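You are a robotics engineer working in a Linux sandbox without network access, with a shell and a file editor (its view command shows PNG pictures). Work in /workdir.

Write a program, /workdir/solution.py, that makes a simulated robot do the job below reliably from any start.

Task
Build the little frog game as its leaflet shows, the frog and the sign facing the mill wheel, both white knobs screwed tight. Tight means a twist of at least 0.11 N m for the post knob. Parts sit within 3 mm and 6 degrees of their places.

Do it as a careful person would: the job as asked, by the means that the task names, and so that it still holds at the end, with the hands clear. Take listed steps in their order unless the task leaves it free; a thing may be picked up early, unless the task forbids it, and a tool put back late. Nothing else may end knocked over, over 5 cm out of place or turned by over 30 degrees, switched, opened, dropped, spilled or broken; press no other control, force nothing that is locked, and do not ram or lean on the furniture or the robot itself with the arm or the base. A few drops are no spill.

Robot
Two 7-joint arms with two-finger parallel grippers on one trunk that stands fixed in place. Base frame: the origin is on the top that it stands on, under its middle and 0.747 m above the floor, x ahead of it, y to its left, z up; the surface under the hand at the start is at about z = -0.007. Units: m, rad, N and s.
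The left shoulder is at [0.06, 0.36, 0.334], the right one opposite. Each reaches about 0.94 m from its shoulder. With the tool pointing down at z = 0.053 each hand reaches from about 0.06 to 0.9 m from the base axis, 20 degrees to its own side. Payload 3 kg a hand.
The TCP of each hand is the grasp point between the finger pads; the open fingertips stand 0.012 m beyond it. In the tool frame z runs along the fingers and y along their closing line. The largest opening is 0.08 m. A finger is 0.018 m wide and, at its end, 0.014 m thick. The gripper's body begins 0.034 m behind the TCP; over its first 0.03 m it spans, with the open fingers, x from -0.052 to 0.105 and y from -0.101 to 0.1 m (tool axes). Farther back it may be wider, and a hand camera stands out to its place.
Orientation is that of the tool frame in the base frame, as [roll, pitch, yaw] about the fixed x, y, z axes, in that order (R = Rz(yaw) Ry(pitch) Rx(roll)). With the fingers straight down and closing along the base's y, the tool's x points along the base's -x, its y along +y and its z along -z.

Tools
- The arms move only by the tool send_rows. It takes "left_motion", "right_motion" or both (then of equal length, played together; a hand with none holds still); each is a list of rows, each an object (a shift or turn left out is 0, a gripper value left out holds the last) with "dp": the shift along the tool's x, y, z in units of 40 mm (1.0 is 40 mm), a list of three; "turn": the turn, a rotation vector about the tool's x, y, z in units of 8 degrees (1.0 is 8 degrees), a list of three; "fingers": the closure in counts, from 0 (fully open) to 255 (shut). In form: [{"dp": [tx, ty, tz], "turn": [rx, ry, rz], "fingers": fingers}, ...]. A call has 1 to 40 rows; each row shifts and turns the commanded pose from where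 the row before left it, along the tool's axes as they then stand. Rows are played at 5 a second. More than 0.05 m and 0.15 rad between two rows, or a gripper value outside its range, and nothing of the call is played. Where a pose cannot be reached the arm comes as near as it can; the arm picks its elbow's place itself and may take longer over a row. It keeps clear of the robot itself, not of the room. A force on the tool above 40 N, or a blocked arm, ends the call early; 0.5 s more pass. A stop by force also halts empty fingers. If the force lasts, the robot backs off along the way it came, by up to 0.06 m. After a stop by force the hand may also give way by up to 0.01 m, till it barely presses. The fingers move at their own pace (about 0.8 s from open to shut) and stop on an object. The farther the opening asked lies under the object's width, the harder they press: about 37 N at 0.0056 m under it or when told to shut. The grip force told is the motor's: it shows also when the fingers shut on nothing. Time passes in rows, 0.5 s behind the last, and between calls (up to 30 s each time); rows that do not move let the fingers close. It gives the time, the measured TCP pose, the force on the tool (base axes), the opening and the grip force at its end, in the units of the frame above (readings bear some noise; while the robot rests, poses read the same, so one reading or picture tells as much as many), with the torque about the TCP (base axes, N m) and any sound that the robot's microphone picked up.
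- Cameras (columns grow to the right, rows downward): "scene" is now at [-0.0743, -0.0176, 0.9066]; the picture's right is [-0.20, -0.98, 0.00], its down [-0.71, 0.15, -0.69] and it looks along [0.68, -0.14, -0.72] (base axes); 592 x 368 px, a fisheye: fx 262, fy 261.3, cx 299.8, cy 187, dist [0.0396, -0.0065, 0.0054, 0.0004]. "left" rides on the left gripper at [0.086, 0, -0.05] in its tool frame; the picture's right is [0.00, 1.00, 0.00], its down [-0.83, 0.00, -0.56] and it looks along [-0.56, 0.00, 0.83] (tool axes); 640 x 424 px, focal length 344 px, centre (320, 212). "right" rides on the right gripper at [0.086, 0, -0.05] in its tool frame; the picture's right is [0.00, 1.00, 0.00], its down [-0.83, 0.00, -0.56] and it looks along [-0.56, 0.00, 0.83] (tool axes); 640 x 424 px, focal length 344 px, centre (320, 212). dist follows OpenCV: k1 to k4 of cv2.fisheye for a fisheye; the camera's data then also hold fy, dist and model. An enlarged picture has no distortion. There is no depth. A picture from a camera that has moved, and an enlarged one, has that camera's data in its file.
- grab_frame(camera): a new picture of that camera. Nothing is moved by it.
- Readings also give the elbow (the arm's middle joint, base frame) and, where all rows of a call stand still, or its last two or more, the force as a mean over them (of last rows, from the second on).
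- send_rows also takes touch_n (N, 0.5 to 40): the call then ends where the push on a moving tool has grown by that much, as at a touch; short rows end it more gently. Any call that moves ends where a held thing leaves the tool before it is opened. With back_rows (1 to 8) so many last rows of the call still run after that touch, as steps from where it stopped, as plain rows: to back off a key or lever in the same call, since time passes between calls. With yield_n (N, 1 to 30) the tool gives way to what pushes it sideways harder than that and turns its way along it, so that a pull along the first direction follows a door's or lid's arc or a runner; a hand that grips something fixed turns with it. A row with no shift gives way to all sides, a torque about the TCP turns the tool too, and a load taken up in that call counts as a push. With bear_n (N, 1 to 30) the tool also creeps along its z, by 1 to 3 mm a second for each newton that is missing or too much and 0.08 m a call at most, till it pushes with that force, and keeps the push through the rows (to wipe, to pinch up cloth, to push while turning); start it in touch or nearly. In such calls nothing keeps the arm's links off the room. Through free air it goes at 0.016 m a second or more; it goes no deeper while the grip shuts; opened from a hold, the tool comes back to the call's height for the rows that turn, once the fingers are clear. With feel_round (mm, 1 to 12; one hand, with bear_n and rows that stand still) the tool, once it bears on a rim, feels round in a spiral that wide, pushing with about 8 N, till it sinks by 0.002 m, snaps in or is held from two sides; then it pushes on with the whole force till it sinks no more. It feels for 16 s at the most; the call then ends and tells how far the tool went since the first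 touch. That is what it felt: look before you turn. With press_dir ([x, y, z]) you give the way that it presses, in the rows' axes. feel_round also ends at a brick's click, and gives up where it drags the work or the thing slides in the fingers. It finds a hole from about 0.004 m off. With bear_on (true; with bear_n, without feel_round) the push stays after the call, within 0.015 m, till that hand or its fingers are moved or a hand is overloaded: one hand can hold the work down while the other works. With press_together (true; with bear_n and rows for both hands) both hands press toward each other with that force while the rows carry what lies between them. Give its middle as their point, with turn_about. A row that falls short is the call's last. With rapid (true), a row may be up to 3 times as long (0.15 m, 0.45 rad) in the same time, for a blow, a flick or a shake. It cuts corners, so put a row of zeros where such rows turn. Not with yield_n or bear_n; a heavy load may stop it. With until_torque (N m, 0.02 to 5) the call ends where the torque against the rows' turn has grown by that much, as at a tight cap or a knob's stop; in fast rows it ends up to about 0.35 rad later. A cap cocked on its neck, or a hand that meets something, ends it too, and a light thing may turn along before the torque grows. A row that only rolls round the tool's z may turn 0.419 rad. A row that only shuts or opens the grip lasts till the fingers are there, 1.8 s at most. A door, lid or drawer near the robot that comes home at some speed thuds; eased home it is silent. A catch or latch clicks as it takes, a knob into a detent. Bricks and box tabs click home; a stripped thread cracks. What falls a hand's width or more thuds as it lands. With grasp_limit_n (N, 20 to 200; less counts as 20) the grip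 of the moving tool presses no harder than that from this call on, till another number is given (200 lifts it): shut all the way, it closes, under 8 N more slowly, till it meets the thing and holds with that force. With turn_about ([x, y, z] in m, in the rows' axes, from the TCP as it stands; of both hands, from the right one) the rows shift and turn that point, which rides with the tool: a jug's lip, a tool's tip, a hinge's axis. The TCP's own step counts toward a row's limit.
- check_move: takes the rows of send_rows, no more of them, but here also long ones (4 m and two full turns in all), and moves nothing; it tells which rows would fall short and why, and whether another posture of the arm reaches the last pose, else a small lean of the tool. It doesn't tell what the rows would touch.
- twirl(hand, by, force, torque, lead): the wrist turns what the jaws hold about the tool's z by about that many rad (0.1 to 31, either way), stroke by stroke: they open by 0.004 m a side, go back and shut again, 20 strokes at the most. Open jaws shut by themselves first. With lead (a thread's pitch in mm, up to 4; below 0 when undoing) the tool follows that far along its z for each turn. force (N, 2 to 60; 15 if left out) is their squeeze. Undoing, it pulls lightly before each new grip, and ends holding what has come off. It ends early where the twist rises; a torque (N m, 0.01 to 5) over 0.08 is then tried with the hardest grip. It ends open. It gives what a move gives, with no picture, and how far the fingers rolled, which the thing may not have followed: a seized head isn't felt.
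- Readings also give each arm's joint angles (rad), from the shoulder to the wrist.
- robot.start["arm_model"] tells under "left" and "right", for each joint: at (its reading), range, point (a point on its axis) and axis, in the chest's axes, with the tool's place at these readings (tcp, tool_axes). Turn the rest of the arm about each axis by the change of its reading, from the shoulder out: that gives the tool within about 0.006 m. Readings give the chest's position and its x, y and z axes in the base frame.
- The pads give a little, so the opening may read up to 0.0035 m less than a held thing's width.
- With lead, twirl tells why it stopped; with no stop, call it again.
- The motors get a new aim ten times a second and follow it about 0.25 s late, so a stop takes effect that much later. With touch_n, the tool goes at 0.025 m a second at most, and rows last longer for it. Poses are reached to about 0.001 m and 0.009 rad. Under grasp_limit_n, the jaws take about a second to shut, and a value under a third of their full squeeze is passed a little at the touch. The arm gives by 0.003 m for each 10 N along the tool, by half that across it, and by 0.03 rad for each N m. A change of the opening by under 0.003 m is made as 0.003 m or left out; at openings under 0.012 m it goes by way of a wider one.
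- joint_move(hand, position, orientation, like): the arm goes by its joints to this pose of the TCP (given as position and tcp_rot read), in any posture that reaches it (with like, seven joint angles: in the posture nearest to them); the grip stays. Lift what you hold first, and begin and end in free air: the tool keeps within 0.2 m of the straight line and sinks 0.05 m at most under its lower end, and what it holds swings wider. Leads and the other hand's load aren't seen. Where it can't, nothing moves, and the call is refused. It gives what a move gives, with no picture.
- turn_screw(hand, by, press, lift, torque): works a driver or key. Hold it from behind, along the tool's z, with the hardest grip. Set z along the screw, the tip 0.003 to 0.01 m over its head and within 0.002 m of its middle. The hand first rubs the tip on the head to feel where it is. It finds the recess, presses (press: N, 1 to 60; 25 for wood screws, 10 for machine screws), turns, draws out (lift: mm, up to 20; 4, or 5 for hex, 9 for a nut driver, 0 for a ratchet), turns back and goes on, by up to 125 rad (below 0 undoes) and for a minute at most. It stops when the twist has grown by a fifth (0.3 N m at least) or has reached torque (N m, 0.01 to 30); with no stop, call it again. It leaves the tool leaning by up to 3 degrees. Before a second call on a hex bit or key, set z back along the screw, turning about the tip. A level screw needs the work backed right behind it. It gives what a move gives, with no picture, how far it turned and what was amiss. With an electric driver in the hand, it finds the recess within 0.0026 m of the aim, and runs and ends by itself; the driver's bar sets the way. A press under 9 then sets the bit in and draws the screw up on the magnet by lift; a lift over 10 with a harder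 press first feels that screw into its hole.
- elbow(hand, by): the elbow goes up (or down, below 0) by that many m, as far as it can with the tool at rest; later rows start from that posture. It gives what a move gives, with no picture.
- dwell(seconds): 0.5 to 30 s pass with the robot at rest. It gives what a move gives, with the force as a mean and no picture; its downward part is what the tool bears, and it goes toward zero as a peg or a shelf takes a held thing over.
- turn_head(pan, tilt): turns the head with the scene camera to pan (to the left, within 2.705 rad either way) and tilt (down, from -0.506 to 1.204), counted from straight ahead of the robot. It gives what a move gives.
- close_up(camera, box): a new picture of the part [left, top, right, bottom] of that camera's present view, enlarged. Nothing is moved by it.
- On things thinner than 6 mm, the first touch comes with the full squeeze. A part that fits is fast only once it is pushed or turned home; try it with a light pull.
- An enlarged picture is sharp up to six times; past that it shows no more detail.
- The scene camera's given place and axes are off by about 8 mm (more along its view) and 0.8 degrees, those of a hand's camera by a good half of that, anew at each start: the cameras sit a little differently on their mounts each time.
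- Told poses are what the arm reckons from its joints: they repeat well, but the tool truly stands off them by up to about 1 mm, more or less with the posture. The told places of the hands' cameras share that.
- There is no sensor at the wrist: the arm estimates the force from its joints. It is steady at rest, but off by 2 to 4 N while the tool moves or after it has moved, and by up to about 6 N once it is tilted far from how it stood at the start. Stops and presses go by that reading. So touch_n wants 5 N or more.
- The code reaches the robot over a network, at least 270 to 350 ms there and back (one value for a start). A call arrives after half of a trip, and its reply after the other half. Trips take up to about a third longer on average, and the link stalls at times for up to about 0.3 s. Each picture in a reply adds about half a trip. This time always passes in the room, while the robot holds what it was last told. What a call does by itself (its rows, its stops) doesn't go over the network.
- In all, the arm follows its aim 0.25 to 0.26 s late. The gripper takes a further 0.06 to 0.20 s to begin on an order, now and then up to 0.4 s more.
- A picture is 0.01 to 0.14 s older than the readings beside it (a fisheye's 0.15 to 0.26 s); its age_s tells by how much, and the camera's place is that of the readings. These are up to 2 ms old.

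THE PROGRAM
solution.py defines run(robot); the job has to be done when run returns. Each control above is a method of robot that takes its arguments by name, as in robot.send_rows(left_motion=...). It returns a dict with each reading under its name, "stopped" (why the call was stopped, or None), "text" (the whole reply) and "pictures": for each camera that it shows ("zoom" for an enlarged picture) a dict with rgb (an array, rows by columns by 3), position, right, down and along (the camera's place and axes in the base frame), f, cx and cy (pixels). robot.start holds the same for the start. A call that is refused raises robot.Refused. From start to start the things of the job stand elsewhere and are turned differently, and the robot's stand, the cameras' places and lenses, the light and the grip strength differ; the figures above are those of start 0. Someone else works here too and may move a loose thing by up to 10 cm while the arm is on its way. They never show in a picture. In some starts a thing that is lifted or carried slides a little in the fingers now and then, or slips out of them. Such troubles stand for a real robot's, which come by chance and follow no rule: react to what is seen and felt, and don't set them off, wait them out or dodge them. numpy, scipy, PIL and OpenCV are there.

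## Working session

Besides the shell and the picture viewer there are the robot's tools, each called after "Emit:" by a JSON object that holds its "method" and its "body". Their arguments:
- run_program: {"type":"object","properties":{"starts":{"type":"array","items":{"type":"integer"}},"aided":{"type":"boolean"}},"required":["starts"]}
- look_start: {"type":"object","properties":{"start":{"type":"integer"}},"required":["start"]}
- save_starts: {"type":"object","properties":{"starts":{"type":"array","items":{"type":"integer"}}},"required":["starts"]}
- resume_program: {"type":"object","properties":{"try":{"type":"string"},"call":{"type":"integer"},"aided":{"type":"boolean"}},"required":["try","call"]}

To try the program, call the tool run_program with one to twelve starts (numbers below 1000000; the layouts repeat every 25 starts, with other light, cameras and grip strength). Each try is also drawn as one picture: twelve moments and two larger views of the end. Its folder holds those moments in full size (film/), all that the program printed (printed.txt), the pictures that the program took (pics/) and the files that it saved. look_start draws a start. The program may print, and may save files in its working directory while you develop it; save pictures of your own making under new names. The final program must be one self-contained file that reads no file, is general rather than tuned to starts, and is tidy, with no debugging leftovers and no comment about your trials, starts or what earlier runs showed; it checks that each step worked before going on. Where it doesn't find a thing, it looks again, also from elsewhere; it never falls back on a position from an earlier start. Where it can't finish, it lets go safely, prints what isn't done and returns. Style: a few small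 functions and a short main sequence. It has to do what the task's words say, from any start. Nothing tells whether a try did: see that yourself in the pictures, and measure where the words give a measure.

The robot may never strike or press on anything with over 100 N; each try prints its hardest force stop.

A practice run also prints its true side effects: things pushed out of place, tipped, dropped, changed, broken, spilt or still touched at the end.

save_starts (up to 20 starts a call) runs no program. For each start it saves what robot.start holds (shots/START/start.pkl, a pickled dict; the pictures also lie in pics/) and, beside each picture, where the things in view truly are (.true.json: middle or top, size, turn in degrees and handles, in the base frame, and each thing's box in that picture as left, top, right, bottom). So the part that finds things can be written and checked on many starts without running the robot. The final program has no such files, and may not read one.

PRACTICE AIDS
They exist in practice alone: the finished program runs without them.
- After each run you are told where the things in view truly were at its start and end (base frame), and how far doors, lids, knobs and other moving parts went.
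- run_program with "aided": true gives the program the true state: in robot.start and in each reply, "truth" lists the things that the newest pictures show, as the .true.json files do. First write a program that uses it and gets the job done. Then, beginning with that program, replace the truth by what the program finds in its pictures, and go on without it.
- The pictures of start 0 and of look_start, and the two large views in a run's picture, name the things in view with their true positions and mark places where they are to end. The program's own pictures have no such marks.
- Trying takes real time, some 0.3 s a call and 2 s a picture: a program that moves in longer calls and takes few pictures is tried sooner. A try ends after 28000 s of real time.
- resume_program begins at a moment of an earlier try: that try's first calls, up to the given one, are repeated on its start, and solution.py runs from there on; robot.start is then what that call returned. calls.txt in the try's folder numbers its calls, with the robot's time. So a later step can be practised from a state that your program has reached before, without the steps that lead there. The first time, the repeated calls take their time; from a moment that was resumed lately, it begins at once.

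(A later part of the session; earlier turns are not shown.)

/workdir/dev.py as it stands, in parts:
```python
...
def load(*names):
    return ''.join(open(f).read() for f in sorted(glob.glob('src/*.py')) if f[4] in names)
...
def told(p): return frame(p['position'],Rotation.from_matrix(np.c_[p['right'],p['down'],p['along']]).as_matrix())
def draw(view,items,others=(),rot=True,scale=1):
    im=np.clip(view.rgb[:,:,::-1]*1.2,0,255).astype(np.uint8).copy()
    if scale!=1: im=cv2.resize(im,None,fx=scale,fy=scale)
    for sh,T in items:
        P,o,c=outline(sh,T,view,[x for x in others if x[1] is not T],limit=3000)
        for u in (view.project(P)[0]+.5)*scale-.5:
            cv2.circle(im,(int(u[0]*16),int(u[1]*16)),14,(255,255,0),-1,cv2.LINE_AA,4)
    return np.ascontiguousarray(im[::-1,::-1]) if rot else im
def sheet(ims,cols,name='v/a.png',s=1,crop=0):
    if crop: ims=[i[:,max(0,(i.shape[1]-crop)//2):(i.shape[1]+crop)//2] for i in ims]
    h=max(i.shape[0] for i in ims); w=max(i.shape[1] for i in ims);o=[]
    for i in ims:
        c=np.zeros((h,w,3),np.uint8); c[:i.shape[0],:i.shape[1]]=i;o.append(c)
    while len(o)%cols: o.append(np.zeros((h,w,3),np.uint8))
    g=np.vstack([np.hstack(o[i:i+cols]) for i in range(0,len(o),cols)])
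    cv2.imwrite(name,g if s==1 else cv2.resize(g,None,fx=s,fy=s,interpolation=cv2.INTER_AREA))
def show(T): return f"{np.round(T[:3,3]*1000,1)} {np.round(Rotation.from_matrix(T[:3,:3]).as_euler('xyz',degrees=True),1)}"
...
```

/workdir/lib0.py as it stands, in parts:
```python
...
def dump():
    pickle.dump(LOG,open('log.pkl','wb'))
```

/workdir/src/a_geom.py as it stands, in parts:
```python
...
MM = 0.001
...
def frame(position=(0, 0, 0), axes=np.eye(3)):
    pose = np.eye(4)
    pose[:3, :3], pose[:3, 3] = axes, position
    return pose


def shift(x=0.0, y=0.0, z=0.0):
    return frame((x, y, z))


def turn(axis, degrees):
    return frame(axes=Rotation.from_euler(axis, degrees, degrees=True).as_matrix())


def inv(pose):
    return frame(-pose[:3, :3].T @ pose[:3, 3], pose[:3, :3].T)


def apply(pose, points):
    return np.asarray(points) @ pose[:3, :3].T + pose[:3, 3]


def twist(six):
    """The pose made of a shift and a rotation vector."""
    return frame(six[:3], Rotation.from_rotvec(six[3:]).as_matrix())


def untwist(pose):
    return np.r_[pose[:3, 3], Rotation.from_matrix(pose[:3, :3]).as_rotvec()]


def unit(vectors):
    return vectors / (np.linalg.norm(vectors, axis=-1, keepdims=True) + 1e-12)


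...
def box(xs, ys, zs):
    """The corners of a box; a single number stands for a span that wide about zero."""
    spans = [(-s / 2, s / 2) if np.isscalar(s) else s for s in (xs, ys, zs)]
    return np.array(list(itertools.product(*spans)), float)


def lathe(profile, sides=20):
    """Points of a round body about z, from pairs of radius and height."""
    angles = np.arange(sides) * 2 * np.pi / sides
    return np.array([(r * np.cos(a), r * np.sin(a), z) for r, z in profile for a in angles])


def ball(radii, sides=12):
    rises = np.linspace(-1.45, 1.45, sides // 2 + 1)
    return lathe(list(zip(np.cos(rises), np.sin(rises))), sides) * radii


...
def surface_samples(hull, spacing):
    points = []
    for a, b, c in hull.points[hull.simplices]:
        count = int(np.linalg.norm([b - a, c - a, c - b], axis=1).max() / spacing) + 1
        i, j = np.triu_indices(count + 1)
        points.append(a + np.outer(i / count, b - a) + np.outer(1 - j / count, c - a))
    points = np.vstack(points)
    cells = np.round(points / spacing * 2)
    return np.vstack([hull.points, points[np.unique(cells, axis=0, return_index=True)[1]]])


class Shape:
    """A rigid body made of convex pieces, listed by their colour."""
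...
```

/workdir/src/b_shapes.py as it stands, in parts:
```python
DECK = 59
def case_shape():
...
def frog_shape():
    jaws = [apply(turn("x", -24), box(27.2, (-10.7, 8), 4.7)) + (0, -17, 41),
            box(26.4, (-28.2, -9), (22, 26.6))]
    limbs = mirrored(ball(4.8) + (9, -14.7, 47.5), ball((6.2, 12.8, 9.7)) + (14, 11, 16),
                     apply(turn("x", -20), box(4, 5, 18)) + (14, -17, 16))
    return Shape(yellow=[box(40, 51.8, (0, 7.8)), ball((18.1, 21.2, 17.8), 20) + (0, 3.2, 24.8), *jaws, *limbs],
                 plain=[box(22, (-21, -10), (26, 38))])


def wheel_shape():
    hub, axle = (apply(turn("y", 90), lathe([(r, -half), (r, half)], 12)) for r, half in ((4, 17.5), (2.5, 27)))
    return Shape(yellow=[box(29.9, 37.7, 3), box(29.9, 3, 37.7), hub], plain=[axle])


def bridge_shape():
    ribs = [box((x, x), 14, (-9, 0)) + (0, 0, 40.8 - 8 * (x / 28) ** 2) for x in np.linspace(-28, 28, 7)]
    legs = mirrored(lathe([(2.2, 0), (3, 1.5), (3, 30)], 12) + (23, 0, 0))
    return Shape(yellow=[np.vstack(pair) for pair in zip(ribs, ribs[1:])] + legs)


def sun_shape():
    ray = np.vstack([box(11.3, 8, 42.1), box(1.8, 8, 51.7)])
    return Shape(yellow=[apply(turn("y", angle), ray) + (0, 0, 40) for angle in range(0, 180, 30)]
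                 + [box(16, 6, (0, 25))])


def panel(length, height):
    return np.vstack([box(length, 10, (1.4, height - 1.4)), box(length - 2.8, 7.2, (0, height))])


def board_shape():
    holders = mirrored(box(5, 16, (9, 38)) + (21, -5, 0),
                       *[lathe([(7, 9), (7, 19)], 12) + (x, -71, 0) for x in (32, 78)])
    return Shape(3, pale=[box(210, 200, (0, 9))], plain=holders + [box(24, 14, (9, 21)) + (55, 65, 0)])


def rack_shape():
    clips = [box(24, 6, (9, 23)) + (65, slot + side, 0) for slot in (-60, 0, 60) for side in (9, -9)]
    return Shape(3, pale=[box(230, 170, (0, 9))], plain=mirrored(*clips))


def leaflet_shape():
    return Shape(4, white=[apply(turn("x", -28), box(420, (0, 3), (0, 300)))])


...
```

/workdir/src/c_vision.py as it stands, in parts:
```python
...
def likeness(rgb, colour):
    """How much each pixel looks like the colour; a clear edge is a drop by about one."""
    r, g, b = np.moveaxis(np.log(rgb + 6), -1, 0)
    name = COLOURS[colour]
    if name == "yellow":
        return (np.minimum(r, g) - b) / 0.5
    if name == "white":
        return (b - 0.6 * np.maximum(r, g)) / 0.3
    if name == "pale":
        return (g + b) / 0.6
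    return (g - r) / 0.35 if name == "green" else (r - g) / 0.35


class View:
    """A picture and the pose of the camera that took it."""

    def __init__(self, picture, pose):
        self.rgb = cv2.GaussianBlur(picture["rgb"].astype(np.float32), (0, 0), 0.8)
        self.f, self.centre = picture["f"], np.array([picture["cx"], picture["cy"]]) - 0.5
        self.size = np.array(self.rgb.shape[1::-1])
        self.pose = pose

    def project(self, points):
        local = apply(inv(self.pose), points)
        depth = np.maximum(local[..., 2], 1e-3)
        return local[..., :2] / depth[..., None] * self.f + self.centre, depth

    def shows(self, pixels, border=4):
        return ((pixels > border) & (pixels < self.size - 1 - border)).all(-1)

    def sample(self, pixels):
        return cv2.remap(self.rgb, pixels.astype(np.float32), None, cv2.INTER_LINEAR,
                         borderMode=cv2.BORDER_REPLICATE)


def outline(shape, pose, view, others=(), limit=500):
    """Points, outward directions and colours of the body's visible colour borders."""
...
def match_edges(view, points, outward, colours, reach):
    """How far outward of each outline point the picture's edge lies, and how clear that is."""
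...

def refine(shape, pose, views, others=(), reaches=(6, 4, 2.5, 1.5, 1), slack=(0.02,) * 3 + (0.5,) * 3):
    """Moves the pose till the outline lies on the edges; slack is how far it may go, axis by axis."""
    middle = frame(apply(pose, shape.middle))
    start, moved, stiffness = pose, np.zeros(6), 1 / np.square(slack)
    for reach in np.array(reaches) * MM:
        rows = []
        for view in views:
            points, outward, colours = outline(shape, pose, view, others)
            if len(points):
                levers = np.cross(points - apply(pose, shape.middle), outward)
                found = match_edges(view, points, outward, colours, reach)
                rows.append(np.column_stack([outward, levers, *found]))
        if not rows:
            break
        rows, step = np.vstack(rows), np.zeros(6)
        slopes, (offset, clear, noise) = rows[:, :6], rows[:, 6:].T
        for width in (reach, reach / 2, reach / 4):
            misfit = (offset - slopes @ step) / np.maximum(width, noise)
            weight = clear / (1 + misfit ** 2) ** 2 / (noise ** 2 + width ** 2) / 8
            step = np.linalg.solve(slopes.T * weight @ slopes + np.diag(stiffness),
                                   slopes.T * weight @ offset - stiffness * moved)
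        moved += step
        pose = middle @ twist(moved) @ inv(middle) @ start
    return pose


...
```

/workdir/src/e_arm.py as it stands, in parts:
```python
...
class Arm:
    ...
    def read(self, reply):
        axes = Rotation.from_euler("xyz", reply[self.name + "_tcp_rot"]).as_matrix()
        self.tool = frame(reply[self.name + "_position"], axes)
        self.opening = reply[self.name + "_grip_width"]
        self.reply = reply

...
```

Emit:
{"method": "run_program", "body": {"starts": [2,3,5,8], "aided": true}}

```text
start 2: the program ran to its end; ended at 59 s after 28 calls; force stops 0; side effects: none; picture: runs/006_start2/film.png
truly, at the start (base frame, m): frog game case middle [0.316, 0.041, 0.084], turned -90.0 degrees; sign panel middle [0.394, 0.314, 0.063], turned -90.0 degrees; side panel middle [0.274, 0.313, 0.028], turned -90.0 degrees; side panel middle [0.367, 0.291, 0.028], turned 88.0 degrees; brass frog middle [0.381, -0.174, 0.034], turned -88.0 degrees; brass bridge middle [0.25, -0.218, 0.028], turned 142.0 degrees; brass bridge middle [0.26, -0.324, 0.024], turned 95.0 degrees; mill wheel middle [0.32, -0.231, 0.03], turned -88.0 degrees; brass sun middle [0.392, -0.284, 0.041], turned -88.0 degrees; post knob middle [0.318, -0.153, 0.024], turned -88.0 degrees; post knob middle [0.213, -0.277, 0.019], turned -92.0 degrees; pump piston leaflet middle [0.595, -0.243, 0.131], turned -93.0 degrees; frog game leaflet middle [0.595, 0.277, 0.131], turned -94.0 degrees; figure board middle [0.325, -0.231, 0.018], turned -88.0 degrees
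truly, at the end (base frame, m): frog game case middle [0.316, 0.041, 0.084], turned -90.0 degrees; sign panel middle [0.394, 0.314, 0.063], turned -90.0 degrees; side panel middle [0.274, 0.313, 0.028], turned -90.0 degrees; side panel middle [0.367, 0.291, 0.028], turned 88.0 degrees; brass frog middle [0.381, -0.174, 0.034], turned -88.0 degrees; brass bridge middle [0.25, -0.218, 0.028], turned 142.0 degrees; brass bridge middle [0.26, -0.324, 0.024], turned 95.0 degrees; mill wheel middle [0.32, -0.231, 0.03], turned -88.0 degrees; brass sun middle [0.392, -0.284, 0.041], turned -88.0 degrees; post knob middle [0.318, -0.153, 0.024], turned -88.0 degrees; post knob middle [0.213, -0.277, 0.019], turned -92.0 degrees
True [0.309, -0.654, -0.805, 2.194, -0.236, 1.525, -1.915] [-0.0621, 0.4609, 0.6202]
True [0.127, -0.56, -0.684, 2.196, -0.138, 1.503, -2.016] [-0.046, -0.426, 0.636]
True [0.314, -0.66, -0.808, 2.194, -0.241, 1.525, -1.904] [-0.063, 0.4629, 0.619]
True [0.168, -0.576, -0.71, 2.192, -0.161, 1.511, -1.993] [-0.0491, -0.4328, 0.6331]

start 3: the program ran to its end; ended at 60 s after 28 calls; force stops 0; side effects: none; picture: runs/006_start3/film.png
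truly, at the start (base frame, m): frog game case middle [0.268, 0.02, 0.078], turned -167.0 degrees; sign panel middle [0.373, 0.296, 0.056], turned -84.0 degrees; side panel middle [0.254, 0.283, 0.021], turned -84.0 degrees; side panel middle [0.313, 0.289, 0.021], turned -84.0 degrees; brass frog middle [0.48, -0.188, 0.025], turned -14.0 degrees; brass bridge middle [0.338, -0.148, 0.008], turned 94.0 degrees; brass bridge middle [0.282, -0.363, 0.013], turned -179.0 degrees; mill wheel middle [0.367, -0.238, 0.023], turned -84.0 degrees; brass sun middle [0.444, -0.285, 0.034], turned -84.0 degrees; post knob middle [0.369, -0.179, 0.017], turned 0.0 degrees; post knob middle [0.402, -0.337, 0.017], turned 174.0 degrees; frog game leaflet middle [0.549, 0.248, 0.125], turned -90.0 degrees; pump piston leaflet middle [0.676, -0.213, 0.125], turned -84.0 degrees; figure board middle [0.373, -0.237, 0.011], turned -84.0 degrees
truly, at the end (base frame, m): frog game case middle [0.268, 0.02, 0.078], turned -167.0 degrees; sign panel middle [0.373, 0.296, 0.056], turned -84.0 degrees; side panel middle [0.254, 0.283, 0.021], turned -84.0 degrees; side panel middle [0.313, 0.289, 0.021], turned -84.0 degrees; brass frog middle [0.48, -0.188, 0.025], turned -14.0 degrees; brass bridge middle [0.338, -0.148, 0.008], turned 94.0 degrees; brass bridge middle [0.282, -0.363, 0.013], turned -179.0 degrees; mill wheel middle [0.367, -0.238, 0.023], turned -84.0 degrees; brass sun middle [0.444, -0.285, 0.034], turned -84.0 degrees; post knob middle [0.369, -0.179, 0.017], turned 0.0 degrees; post knob middle [0.402, -0.337, 0.017], turned 174.0 degrees
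True [0.33, -0.665, -0.815, 2.189, -0.251, 1.532, -1.897] [-0.063, 0.4659, 0.6171]
True [0.143, -0.565, -0.695, 2.194, -0.145, 1.508, -2.005] [-0.0469, -0.4289, 0.6349]
True [0.3, -0.653, -0.796, 2.194, -0.232, 1.524, -1.911] [-0.062, 0.459, 0.6199]
True [0.103, -0.543, -0.665, 2.194, -0.124, 1.504, -2.032] [-0.042, -0.4221, 0.6379]

start 5: the program ran to its end; ended at 60 s after 28 calls; force stops 0; side effects: none; picture: runs/006_start5/film.png
truly, at the start (base frame, m): frog game case middle [0.313, 0.101, 0.077], turned -170.0 degrees; sign panel middle [0.401, 0.375, 0.056], turned -83.0 degrees; side panel middle [0.282, 0.36, 0.021], turned -83.0 degrees; side panel middle [0.341, 0.368, 0.021], turned -83.0 degrees; brass frog middle [0.471, -0.097, 0.027], turned -129.0 degrees; brass bridge middle [0.316, -0.083, 0.021], turned 106.0 degrees; brass bridge middle [0.28, -0.191, 0.017], turned -24.0 degrees; mill wheel middle [0.378, -0.161, 0.023], turned -85.0 degrees; brass sun middle [0.453, -0.21, 0.034], turned -85.0 degrees; post knob middle [0.371, -0.084, 0.017], turned -85.0 degrees; post knob middle [0.386, -0.239, 0.017], turned -85.0 degrees; frog game leaflet middle [0.56, 0.329, 0.125], turned -87.0 degrees; figure board middle [0.383, -0.161, 0.011], turned -85.0 degrees; panel rack middle [0.341, 0.368, 0.003], turned -83.0 degrees; pump piston leaflet middle [0.686, -0.142, 0.125], turned -85.0 degrees
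truly, at the end (base frame, m): frog game case middle [0.313, 0.101, 0.077], turned -170.0 degrees; sign panel middle [0.401, 0.375, 0.056], turned -83.0 degrees; side panel middle [0.282, 0.36, 0.021], turned -83.0 degrees; side panel middle [0.341, 0.368, 0.021], turned -83.0 degrees; brass frog middle [0.471, -0.097, 0.027], turned -129.0 degrees; brass bridge middle [0.316, -0.083, 0.021], turned 106.0 degrees; brass bridge middle [0.28, -0.191, 0.017], turned -24.0 degrees; mill wheel middle [0.378, -0.161, 0.023], turned -85.0 degrees; brass sun middle [0.453, -0.21, 0.034], turned -85.0 degrees; post knob middle [0.371, -0.084, 0.017], turned -85.0 degrees; post knob middle [0.386, -0.239, 0.017], turned -85.0 degrees
True [0.302, -0.656, -0.798, 2.196, -0.239, 1.524, -1.913] [-0.063, 0.4599, 0.62]
True [0.309, -0.654, -0.803, 2.192, -0.239, 1.527, -1.908] [-0.0619, -0.461, 0.62]
True [0.326, -0.668, -0.812, 2.19, -0.253, 1.538, -1.899] [-0.0638, 0.4649, 0.6171]
True [0.305, -0.646, -0.803, 2.19, -0.234, 1.525, -1.913] [-0.0601, -0.46, 0.6211]

start 8: the program ran to its end; ended at 60 s after 28 calls; force stops 0; side effects: none; picture: runs/006_start8/film.png
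truly, at the start (base frame, m): frog game case middle [0.355, 0.077, 0.077], turned -84.0 degrees; sign panel middle [0.418, 0.367, 0.055], turned -77.0 degrees; side panel middle [0.302, 0.34, 0.02], turned -77.0 degrees; side panel middle [0.36, 0.354, 0.02], turned -77.0 degrees; brass frog middle [0.503, -0.135, 0.024], turned 5.0 degrees; brass bridge middle [0.248, -0.207, -0.002], turned -42.0 degrees; brass bridge middle [0.507, -0.259, 0.012], turned -111.0 degrees; mill wheel middle [0.388, -0.181, 0.023], turned -84.0 degrees; brass sun middle [0.464, -0.228, 0.033], turned -84.0 degrees; post knob middle [0.347, -0.092, 0.016], turned 100.0 degrees; post knob middle [0.418, -0.296, 0.012], turned -32.0 degrees; pump piston leaflet middle [0.697, -0.158, 0.124], turned -84.0 degrees; figure board middle [0.394, -0.181, 0.01], turned -84.0 degrees; frog game leaflet middle [0.634, 0.399, 0.124], turned -85.0 degrees
truly, at the end (base frame, m): frog game case middle [0.355, 0.077, 0.077], turned -84.0 degrees; sign panel middle [0.418, 0.367, 0.055], turned -77.0 degrees; side panel middle [0.302, 0.34, 0.02], turned -77.0 degrees; side panel middle [0.36, 0.354, 0.02], turned -77.0 degrees; brass frog middle [0.503, -0.135, 0.024], turned 5.0 degrees; brass bridge middle [0.248, -0.207, -0.002], turned -42.0 degrees; brass bridge middle [0.507, -0.259, 0.012], turned -111.0 degrees; mill wheel middle [0.388, -0.181, 0.023], turned -84.0 degrees; brass sun middle [0.464, -0.228, 0.033], turned -84.0 degrees; post knob middle [0.347, -0.092, 0.016], turned 100.0 degrees; post knob middle [0.418, -0.296, 0.012], turned -32.0 degrees
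True [0.269, -0.637, -0.775, 2.197, -0.22, 1.518, -1.93] [-0.06, 0.453, 0.623]
True [0.086, -0.541, -0.654, 2.197, -0.115, 1.503, -2.035] [-0.0421, -0.4189, 0.6389]
True [0.311, -0.653, -0.801, 2.19, -0.243, 1.531, -1.909] [-0.062, 0.461, 0.62]
True [0.148, -0.569, -0.698, 2.199, -0.15, 1.501, -2.002] [-0.048, -0.4299, 0.6342]
```

```bash
ls /workdir/runs
```

```text
002_start0
003_start0
004_start0
005_start0
006_start2
006_start3
006_start5
006_start8
```

```bash
cd /workdir; cat > t.py <<'EOF'
from dev import *
ims=[]
for s in (3,8):
    L=pickle.load(open(f'runs/006_start{s}/log.pkl','rb'))
    for n in ('scene','sceneR','leftP','rightP','rightPz','rightC2'):
        i=L[n]['pic']['rgb'][:,:,::-1]
        if 'scene' in n: i=i[84:508]
        else: i=i[::-1,::-1]
        ims.append(i)
sheet(ims,3,s=0.9)
EOF
python3 t.py
```

```text
(no output)
```

View /workdir/v/a.png

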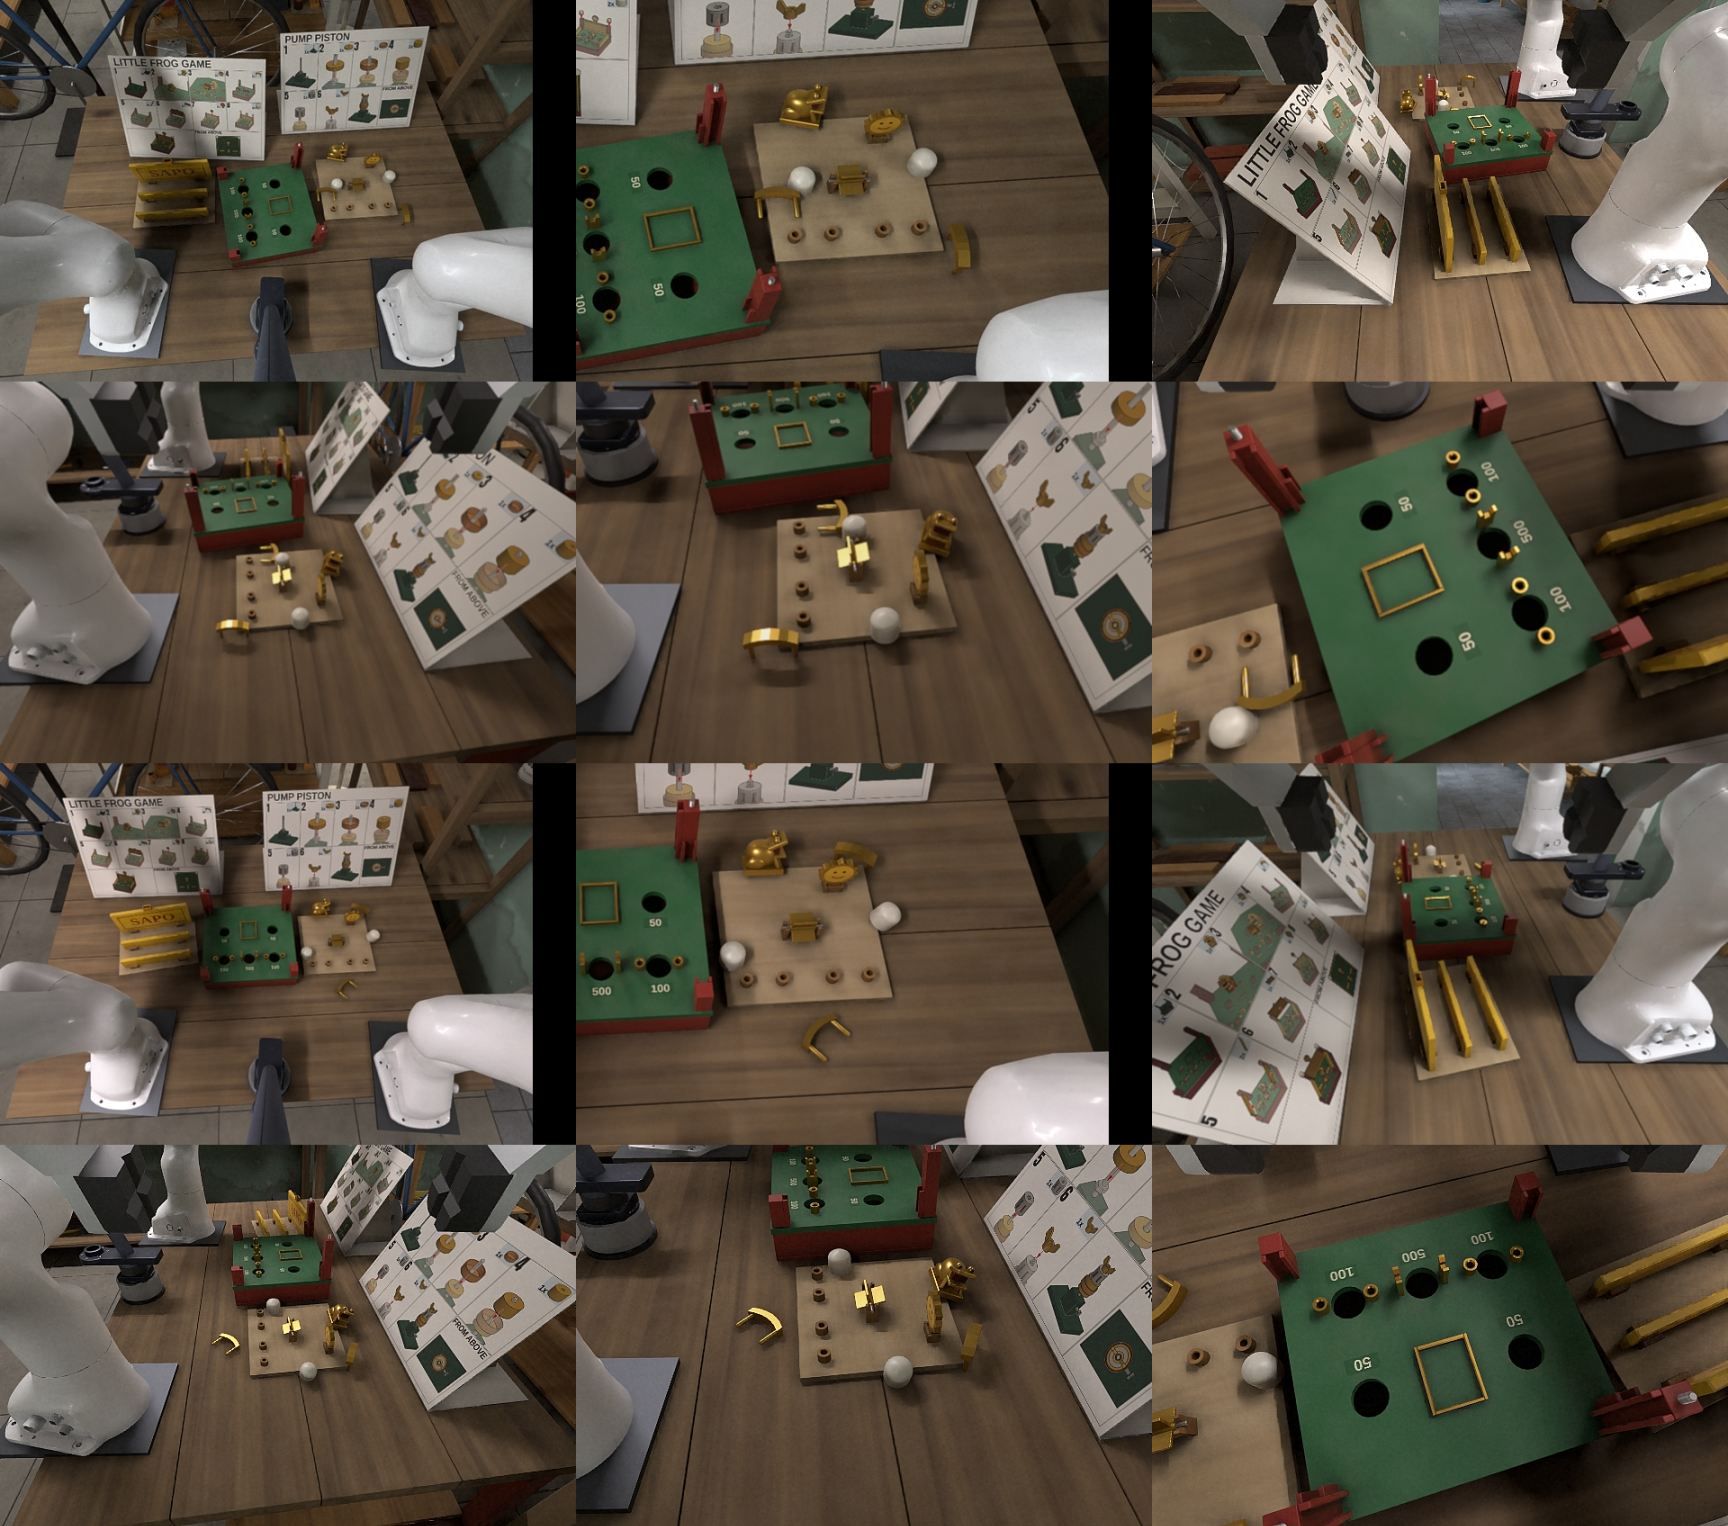

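```bash
cd /workdir; python3 - <<'EOF'
s=open('src/c_vision.py').read()
s=s[:s.index('def refine(')]
s=s.replace("return (np.minimum(r, g) - b) / 0.5","return (np.minimum(r, g) - b) / 0.5 + (rgb[..., :2].min(-1) - rgb[..., 2]) / 80")
s+='''def solve_step(slopes, offset, clear, noise, reach, moved, stiffness):
    """A least-squares step that pays little heed to edges which disagree with the rest."""
    step = np.zeros(len(moved))
    for width in (reach, reach / 2, reach / 4):
        misfit = (offset - slopes @ step) / np.maximum(width, noise)
        weight = clear / (1 + misfit ** 2) ** 2 / (noise ** 2 + width ** 2) / 6
        step = np.linalg.solve(slopes.T * weight @ slopes + np.diag(stiffness),
                               slopes.T * weight @ offset - stiffness * moved)
    return step


def agreement(shape, pose, view, others=()):
    """For each visible outline point, whether it lies on a clear edge."""
    points, outward, colours = outline(shape, pose, view, others)
    if len(points) < 12:
        return np.zeros(0)
    offset, clear, noise = match_edges(view, points, outward, colours, MM)
    return np.minimum(1, 2 * clear) * (abs(offset) < 2.5 * noise)


def refine(shape, pose, views, others=(), reach=6 * MM, slack=(0.02,) * 3 + (0.5,) * 3):
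    """Moves a pose, within its slack, till the outline lies on the pictures' edges.

    Gives the new pose and the share of the outline that the pictures bear out.
    """
    middle, start = frame(apply(pose, shape.middle)), pose
    stiffness = 1 / np.square(np.r_[slack, np.repeat([view.doubt for view in views], 3)])
    moved, seen = np.zeros(len(stiffness)), [pose] * len(views)
    for reach in np.geomspace(reach, 1.2 * MM, 2 + int(2.5 * np.log(reach / MM))):
        rows = []
        for own, view, place in zip(np.eye(len(views)), views, seen):
            points, outward, colours = outline(shape, place, view, others)
            if len(points):
                levers = np.cross(points - apply(place, shape.middle), outward)
                found = match_edges(view, points, outward, colours, reach)
                rows.append(np.column_stack([outward, levers, np.kron(own, outward), *found]))
        if not rows:
            return start, 0.0
        rows = np.vstack(rows)
        moved += solve_step(rows[:, :-3], *rows[:, -3:].T, reach, moved, stiffness)
        pose = middle @ twist(moved[:6]) @ inv(middle) @ start
        seen = [frame(own) @ pose for own in moved[6:].reshape(-1, 3)]
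    marks = np.concatenate([agreement(shape, place, view, others) for view, place in zip(views, seen)])
    return pose, marks.sum() / (len(marks) + 5)


# ---------------------------------------------------------------- searching the table

BEARINGS = 16


def edge_maps(view, colour, grain):
    """For each outward direction, how clear an edge of the colour lies within grain pixels."""
    like = cv2.GaussianBlur(likeness(view.rgb, colour), (0, 0), 0.8)
    slope = -np.dstack(np.gradient(like)[::-1])
    strength = np.clip(5 * np.linalg.norm(slope, axis=2) - 0.2, 0, 1)
    angles = np.arange(BEARINGS) * 2 * np.pi / BEARINGS
    facing = np.maximum(unit(slope) @ np.float32([np.cos(angles), np.sin(angles)]), 0) ** 6
    disc = cv2.getStructuringElement(cv2.MORPH_ELLIPSE, (int(grain * 0.5) * 2 + 1,) * 2)
    return np.array([cv2.GaussianBlur(cv2.dilate(strength * facing[..., k], disc), (0, 0), grain / 4)
                     for k in range(BEARINGS)])


def look_up(image, view, points, *layer):
    pixels = np.clip(view.project(points)[0].round().astype(int), 0, view.size - 1)
    return image[(*layer, pixels[..., 1], pixels[..., 0])]


def coloured_spots(views, colour, region, grain):
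    """The points of a grid at which every picture shows the colour."""
    axes = [np.arange(low, high + grain, grain) for low, high in region]
    spots = np.stack(np.meshgrid(*axes), -1).reshape(-1, 3)
    for view in views:
        like = likeness(view.rgb, colour)
        mask = cv2.dilate(np.uint8(like > np.percentile(like, 45) + 0.8), np.ones((5, 5)))
        spots = spots[view.shows(view.project(spots)[0]) & (look_up(mask, view, spots) > 0)]
    return spots


def attitudes(downs, step):
    """Orientations that have one of the given body directions pointing down."""
    for down in downs:
        rest = frame(axes=Rotation.align_vectors([(0, 0, -1)], [unit(np.array(down))])[0].as_matrix())
        yield from (turn("z", yaw) @ rest for yaw in np.arange(0, 360, step))


def vote(shape, pose, shifts, view, maps):
    """How well the outline meets the edges when the body is moved by each of the shifts."""
    points, outward, colours = outline(shape, pose, view, limit=250)
    pick = np.flatnonzero(colours == shape.colours[0])
    pick = pick[::len(pick) // 50 + 1]
    points, outward = points[pick], outward[pick]
    du, dv = (view.project(points + outward * MM)[0] - view.project(points)[0]).T
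    bearings = np.round(np.arctan2(dv, du) / (2 * np.pi) * BEARINGS).astype(int) % BEARINGS
    return look_up(maps, view, points + shifts[:, None], bearings).sum(1) / (len(points) + 2)


def guesses(shape, downs, views, region, rests):
    """Rough poses, best first. rests(points) tells which points a body's underside may lie at."""
    spots = coloured_spots(views, shape.colours[0], region, shape.grain)
    middle, found = np.mean(region, axis=1), []
    maps = [edge_maps(view, shape.colours[0], shape.grain * view.f / view.project(middle)[1]) for view in views]
    for attitude in attitudes(downs, np.degrees(1.7 * shape.grain / shape.radius)):
        attitude = attitude @ frame(-shape.core)
        near = spots[rests(spots + (0, 0, apply(attitude, shape.cloud)[:, 2].min()), shape.grain)]
        if len(near):
            centre = near.mean(0)
            votes = sum(vote(shape, frame(centre) @ attitude, near - centre, *pair) for pair in zip(views, maps))
            for _ in range(4):
                best = votes.argmax()
                found.append((votes[best], frame(near[best]) @ attitude))
                votes[np.linalg.norm(near - near[best], axis=1) < 6 * shape.grain] = 0
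    return [pose for votes, pose in sorted(found, key=lambda pair: -pair[0]) if votes > 0.2 * len(views)]
'''
s=s.replace('''    def __init__(self, picture, pose):''','''    def __init__(self, picture, pose, doubt=0.3 * MM):''').replace("        self.pose = pose\n","        self.pose, self.doubt = pose, doubt\n").replace('"""A picture and the pose of the camera that took it."""','"""A picture, the pose of the camera that took it, and by how much that may be off."""')
open('src/c_vision.py','w').write(s)
s=open('src/a_geom.py').read()
s=s.replace('''axis=1).max()

    def hits''','''axis=1).max()
        self.core = self.hulls[0].points.mean(0)
        self.grain = max(3 * MM, self.radius / 16)

    def hits''')
open('src/a_geom.py','w').write(s)
s=open('src/b_shapes.py').read()
s=s.replace("+ (0, -17, 41),","+ (0, -17, 40.5),").replace("(22, 26.6))]","(21.5, 26.2))]").replace("(9, -14.7, 47.5)","(9, -14.7, 47)").replace("(14, 11, 16)","(14, 11, 15.6)").replace("(14, -17, 16)","(14, -17.5, 15)").replace("box(40, 51.8, (0, 7.8)), ball((18.1, 21.2, 17.8), 20) + (0, 3.2, 24.8)","box(40, 51.6, (0, 7)), ball((18.2, 21.2, 18), 20) + (0, 3.2, 24)")
s=s.replace("[np.vstack(pair) for pair in zip(ribs, ribs[1:])] + legs","[np.vstack(ribs[k:k + 2]) for k in (2, 3, 1, 4, 0, 5)] + legs")
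open('src/b_shapes.py','w').write(s)
EOF
cat > t.py <<'EOF'
from dev import *
exec(load('b'))
import sys
CASE=case_shape()
SH={'frog':(frog_shape(),[(0,0,-1)]),'wheel':(wheel_shape(),[(0,.27,-1)]),'bridge':(bridge_shape(),[(0,0,-1),(0,1,0)]),'sun':(sun_shape(),[(0,0,-1)]),
 'knob':(Shape(white=[lathe([(16,0),(16,21.7),(13.3,26),(7,30.4),(1,32)],24)]),[(0,0,-1),(0,.42,-.9)]),'side':(Shape(yellow=[panel(193.7,40)]),[(0,0,-1)]),
 'sign':(Shape(yellow=[panel(212.8,98),box(22,12,(98,110))]),[(0,0,-1)]),'board':(board_shape(),[(0,0,-1)]),'rack':(rack_shape(),[(0,0,-1)]),'leaflet':(leaflet_shape(),[(0,0,-1)])}
def solve_mount(pairs,case):
    deck=shift(z=DECK*MM)
    def res(x):
        C=frame(x[6:9])@turn('z',np.degrees(x[9]))
        return np.concatenate([untwist(inv(C@deck)@t@twist(x[:6])@s@deck)/np.repeat((.4*MM,.001),3) for t,s in pairs]+[x[:6]/np.repeat((6*MM,.01),3)])
    r=least_squares(res,np.r_[np.zeros(6),case[:3,3],np.arctan2(case[1,0],case[0,0])],x_scale=1e-3,loss='soft_l1')
    x=r.x; return twist(x[:6]),frame(x[6:9])@turn('z',np.degrees(x[9])),abs(r.fun[:-6]).max()
for s in sys.argv[1:]:
    L=pickle.load(open(f'runs/{s}/log.pkl','rb')); t0=time.time()
    tr={}
    for l in L.values():
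        for t in l['truth']: tr[(t['name'],tuple(t['centre']))]=t
    v=View(L['scene']['pic'],told(L['scene']['pic']))
    G=guesses(CASE,[(0,0,-1)],[v],[(.1,.6),(-.3,.4),(.048,.048)],lambda p,g:np.ones(len(p),bool))
    F=[refine(CASE,g,[v],reach=.02,slack=(.03,.03,.01,.02,.02,.3)) for g in G[:10]]
    C,sc=max(F,key=lambda f:f[1]); print('==',s,show(C),np.array([f[1] for f in F]),time.time()-t0)
    M={}
    for h in('left','right'):
        pairs=[];scs=[]
        for i in range(4):
            p=L[f'{h}C{i}']['pic'];v=View(p,told(p))
            T,_=refine(CASE,C,[v],reach=.025,slack=(.03,.03,.02,.01,.01,.05)); T,sc=refine(CASE,T,[v],reach=.004); pairs.append((told(p),inv(told(p))@T));scs.append(sc)
        M[h],C,e=solve_mount(pairs,C); print(h,untwist(M[h])*1000,show(C),round(e,1),np.array(scs))
    print('true',[(t['centre'],t['yaw'],t['foot_top_z'][0]) for t in tr.values() if 'case' in t['name']])
    p=L['scene']['pic'];v=View(p,told(p));T,sc=refine(CASE,max(F,key=lambda f:f[1])[0],[View(L[n]['pic'],told(p),1e-6) for n in('sceneL','sceneR')],reach=.004); M['scene']=inv(told(p))@C@inv(T)@told(p); print('scene',untwist(M['scene'])*1000,sc)
    V={n:View(l['pic'],told(l['pic'])@M[l['cam']],1.5*MM) for n,l in L.items()}
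    pickle.dump((M,C),open(f'runs/{s}/cal.pkl','wb'))
    z=C[2,3]; others=[(CASE,C)]
    for k in ('leaflet','sign','side','frog','sun','wheel','bridge','knob','board','rack'):
        sh,downs=SH[k]; t0=time.time()
        vs=[V['scene']] if k=='leaflet' else [V['sceneL'],V['leftP']] if k in('sign','side','rack') else [V['sceneR'],V['rightPz']]
        reg=[(.45,.8),(-.5,.6),(z+.13,z+.13)] if k=='leaflet' else [(.15,.6),(.1,.6) if k in('sign','side','rack') else (-.5,.05),(z+.004,z+.07)]
        G=guesses(sh,downs,vs,reg,lambda p,g:abs(p[:,2]-z-.005)<.005+g/2+.001); t1=time.time()
        F=[refine(sh,g,vs,others,reach=2.2*sh.grain,**(dict(slack=(.03,.03,1e-4,1e-4,1e-4,.3)) if k in('leaflet','board','rack') else {})) for g in G[:14]]
        F.sort(key=lambda f:-f[1]); out=[]
        for T,sc in F:
            if all(np.linalg.norm(apply(T,sh.middle)-apply(o[0],sh.middle))>.02 for o in out): out.append((T,sc))
        n=2 if k in('leaflet','side','bridge','knob') else 1
        for T,sc in out[:n]:
            c=apply(T,sh.middle); t=min([t for t in tr.values() if k in t['name']],key=lambda t:np.linalg.norm(c-t['centre']))
            print(f'  {k:8}{sc:.2f} err',(c-t['centre'])*1000,'yaw',round((np.degrees(np.arctan2(T[1,0],T[0,0]))-t['yaw']+180)%360-180),'tilt',round(np.degrees(np.arccos(min(1,T[2,2])))),t['tilt'],'next',[round(float(o[1]),2) for o in out[n:n+1]],f'{t1-t0:.1f}+{time.time()-t1:.1f}s')
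            others.append((sh,T))
    sheet([draw(V[n],others,others,rot=n[0]!='s') for n in('scene','sceneR','leftP','rightPz')],2,f'v/s{s[-1]}.png')
EOF
OMP_NUM_THREADS=1 python3 t.py 006_start{2,3,5,8}
```

```text
== 006_start2 [311.   28.4   1.8] [ -0.5  -0.4 -90.3] [0.52 0.76 0.75 0.53 0.76 0.52 0.31 0.31 0.75 0.3 ] 0.6503899097442627
left [-0.04 -0.55  1.77  5.31  1.09  5.08] [317.2  40.9   0. ] [  0.    0.  -90.4] 3.3 [0.83 0.94 0.92 0.85]
right [-7.35 -3.81  8.72 -4.94  2.15 -1.19] [317.   41.3  -0.2] [  0.    0.  -90.3] 1.2 [0.81 0.85 0.89 0.95]
true [([0.316, 0.041, 0.084], -90.0, -0.001)]
scene [  1.8    3.52   5.63   8.58 -15.02   3.76] 0.8872573428003994
  leaflet 0.69 err [-20.11   1.16  -1.15] yaw 0 tilt 0 0 next [0.56] 0.3+0.2s
  leaflet 0.68 err [-21.66   1.26  -1.15] yaw 0 tilt 0 0 next [0.56] 0.3+0.2s
  sign    0.85 err [ 2.62  0.85 -0.4 ] yaw -179 tilt 3 0 next [0.66] 0.5+0.5s
  side    0.95 err [ 0.48  0.42 -1.58] yaw -1 tilt 1 0 next [0.86] 0.7+0.4s
  side    0.92 err [ 1.12 -0.05 -1.62] yaw -179 tilt 0 0 next [0.86] 0.7+0.4s
  frog    0.88 err [ 1.13 -0.57  1.55] yaw 0 tilt 1 0 next [] 0.8+0.7s
  sun     0.89 err [0.84 0.36 0.95] yaw 180 tilt 2 0 next [0.53] 0.7+0.3s
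  wheel   0.89 err [-0.14 -0.06  1.26] yaw 179 tilt 17 15 next [0.79] 0.7+0.3s
  bridge  0.91 err [0.1  0.53 0.98] yaw 0 tilt 1 0 next [0.78] 1.3+0.3s
  bridge  0.84 err [ 0.92 -0.02  0.75] yaw 0 tilt 11 11 next [0.78] 1.3+0.3s
  knob    0.92 err [ 1.   -0.6   1.01] yaw -141 tilt 23 22 next [] 4.9+0.2s
  knob    0.76 err [-0.28 -0.25  0.79] yaw -57 tilt 5 0 next [] 4.9+0.2s
  board   0.89 err [ 265.79 -120.94    9.48] yaw 175 tilt 0 0 next [0.72] 0.7+0.7s
  rack    0.91 err [277.45 -42.81   9.81] yaw 86 tilt 0 0 next [0.81] 0.6+0.6s
== 006_start3 [257.6  17.8 -11.5] [  -0.1   -1.  -166.1] [0.74 0.54 0.55 0.74 0.75 0.55 0.55 0.32 0.28 0.34] 0.7030155658721924
left [  2.03  -3.11  -2.85  -4.16  -7.72 -11.65] [268.1  19.2  -7.3] [   0.     0.  -166.7] 1.8 [0.92 0.92 0.89 0.9 ]
right [ 1.64 -1.96  5.83  8.8  -4.81  3.78] [268.3  19.5  -7. ] [   0.     0.  -166.7] 1.8 [0.82 0.83 0.91 0.9 ]
true [([0.268, 0.02, 0.078], -167.0, -0.008)]
scene [-2.05  4.36 -1.27 16.85  1.89 10.42] 0.8740640887691303
  leaflet 0.70 err [-22.25  -0.83  -2.04] yaw 0 tilt 0 0 next [0.56] 0.3+0.2s
  leaflet 0.70 err [ 105.53 -463.03   -2.04] yaw 7 tilt 0 0 next [0.56] 0.3+0.2s
  sign    0.94 err [-0.29 -0.17  0.22] yaw -180 tilt 0 0 next [0.7] 0.6+0.6s
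  side    0.94 err [-0.    0.53 -0.06] yaw -180 tilt 0 0 next [0.86] 0.8+0.4s
  side    0.92 err [-0.49 -0.41  0.15] yaw -180 tilt 0 0 next [0.86] 0.8+0.4s
  frog    0.83 err [0.88 1.13 0.47] yaw -1 tilt 16 16 next [] 0.9+0.6s
  sun     0.78 err [-0.35  0.61  0.18] yaw 1 tilt 1 0 next [0.75] 0.7+0.5s
  wheel   0.86 err [106.84  41.22   2.46] yaw 158 tilt 19 15 next [0.76] 0.9+0.3s
  bridge  0.91 err [ 0.3   0.54 -0.24] yaw 180 tilt 0 0 next [0.69] 1.5+0.4s
  bridge  0.81 err [139.25 -38.71  -0.68] yaw -23 tilt 83 90 next [0.69] 1.5+0.4s
  knob    0.92 err [0.2  0.66 0.04] yaw -67 tilt 2 0 next [] 3.2+0.2s
  board   0.78 err [1.21 0.14 0.45] yaw -180 tilt 0 0 next [0.53] 0.7+0.7s
  rack    0.91 err [ 256.85 -163.17   -0.05] yaw -94 tilt 0 0 next [0.87] 0.6+0.5s
== 006_start5 [315.1  91.9 -13.6] [   0.2   -0.5 -171.1] [0.73 0.5  0.5  0.73 0.73 0.5  0.23 0.35 0.5  0.5 ] 0.6572141647338867
left [ 0.97 -4.71 -2.26  4.74 -1.08  5.63] [313.  100.8  -6.8] [   0.     0.  -169.9] 0.8 [0.86 0.93 0.89 0.9 ]
right [-0.15  1.33  7.77 -4.4   0.49 -0.26] [313.2 101.6  -7. ] [   0.     0.  -169.9] 4.5 [0.83 0.85 0.9  0.93]
true [([0.313, 0.101, 0.077], -170.0, -0.008)]
scene [ -2.93  -3.84  -8.88  -0.19  -7.16 -22.05] 0.8837992008085604
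  leaflet 0.75 err [-15.88  -0.36  -1.98] yaw 0 tilt 0 0 next [0.45] 0.3+0.2s
  leaflet 0.70 err [ 104.49 -471.92   -1.98] yaw 2 tilt 0 0 next [0.45] 0.3+0.2s
  sign    0.90 err [-0.85  0.71  0.13] yaw 180 tilt 0 0 next [0.71] 0.6+0.6s
  side    0.89 err [-1.07  0.62 -0.22] yaw 0 tilt 0 0 next [0.85] 0.8+0.4s
  side    0.88 err [-0.57  0.03  0.29] yaw 0 tilt 0 0 next [0.85] 0.8+0.4s
  frog    0.80 err [-0.9   1.32  2.59] yaw -1 tilt 5 0 next [] 0.9+0.6s
  sun     0.81 err [  8.21 115.81  -7.17] yaw 15 tilt 3 0 next [0.79] 0.8+0.4s
  wheel   0.77 err [ 85.65  68.4  -10.45] yaw -139 tilt 16 15 next [0.74] 0.8+0.4s
  bridge  0.93 err [-0.12  1.52  0.35] yaw -180 tilt 12 12 next [0.74] 1.5+0.4s
  bridge  0.88 err [-0.05  1.27  0.73] yaw -1 tilt 0 0 next [0.74] 1.5+0.4s
  knob    0.86 err [-0.64  1.37 -0.22] yaw 76 tilt 8 0 next [] 2.4+0.2s
  board   0.84 err [1.72 2.49 0.51] yaw -180 tilt 0 0 next [0.55] 0.6+0.8s
  rack    0.82 err [207.47 -76.18   9.98] yaw 176 tilt 0 0 next [0.81] 0.7+0.6s
== 006_start8 [353.1  75.1 -17.5] [ -0.9  -0.1 -83.8] [0.52 0.77 0.77 0.52 0.78 0.53 0.52 0.77 0.35 0.34] 0.671612024307251
left [ 3.87 -2.45 -7.61  3.78 -2.    0.9 ] [355.4  76.8  -7.1] [  0.    0.  -84.1] 0.6 [0.82 0.91 0.95 0.88]
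right [ 0.8   3.53 11.04  1.67 -3.03  4.49] [355.4  77.2  -7.7] [  0.    0.  -83.6] 2.8 [0.84 0.87 0.86 0.91]
true [([0.355, 0.077, 0.077], -84.0, -0.009)]
scene [  0.88   5.35 -10.93  12.59  -2.16  -4.75] 0.8808429270306599
  leaflet 0.97 err [-32.5    2.94  14.44] yaw 1 tilt 0 0 next [0.68] 0.4+0.3s
  leaflet 0.77 err [-32.84  -9.18  14.44] yaw 0 tilt 0 0 next [0.68] 0.4+0.3s
  sign    0.95 err [-0.17  0.48  0.74] yaw 0 tilt 1 0 next [0.59] 0.6+0.6s
  side    0.89 err [-1.28 -0.34  0.26] yaw -180 tilt 1 0 next [0.7] 0.8+0.4s
  side    0.87 err [-0.67 -0.3   0.47] yaw 0 tilt 1 0 next [0.7] 0.8+0.4s
  frog    0.81 err [-0.37 -0.35  0.66] yaw 3 tilt 22 25 next [] 1.2+0.6s
  sun     0.80 err [0.77 0.72 0.01] yaw 1 tilt 1 0 next [0.64] 0.7+0.4s
  wheel   0.85 err [99.87 42.81 -6.67] yaw -3 tilt 13 15 next [0.77] 0.9+0.3s
  bridge  0.93 err [ 0.07  1.31 -0.45] yaw 1 tilt 1 0 next [0.69] 1.5+0.3s
  bridge  0.85 err [0.2  0.29 0.26] yaw 2 tilt 91 90 next [0.69] 1.5+0.3s
  knob    0.97 err [ 1.03  0.36 -0.5 ] yaw -133 tilt 25 24 next [] 2.1+0.2s
  knob    0.81 err [-0.69  0.28 -0.2 ] yaw 112 tilt 3 0 next [] 2.1+0.2s
  board   0.66 err [0.05 0.41 9.95] yaw -180 tilt 0 0 next [0.46] 0.6+0.7s
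  rack    0.62 err [252.12 186.83   0.31] yaw 172 tilt 0 0 next [0.57] 0.4+0.6s
```

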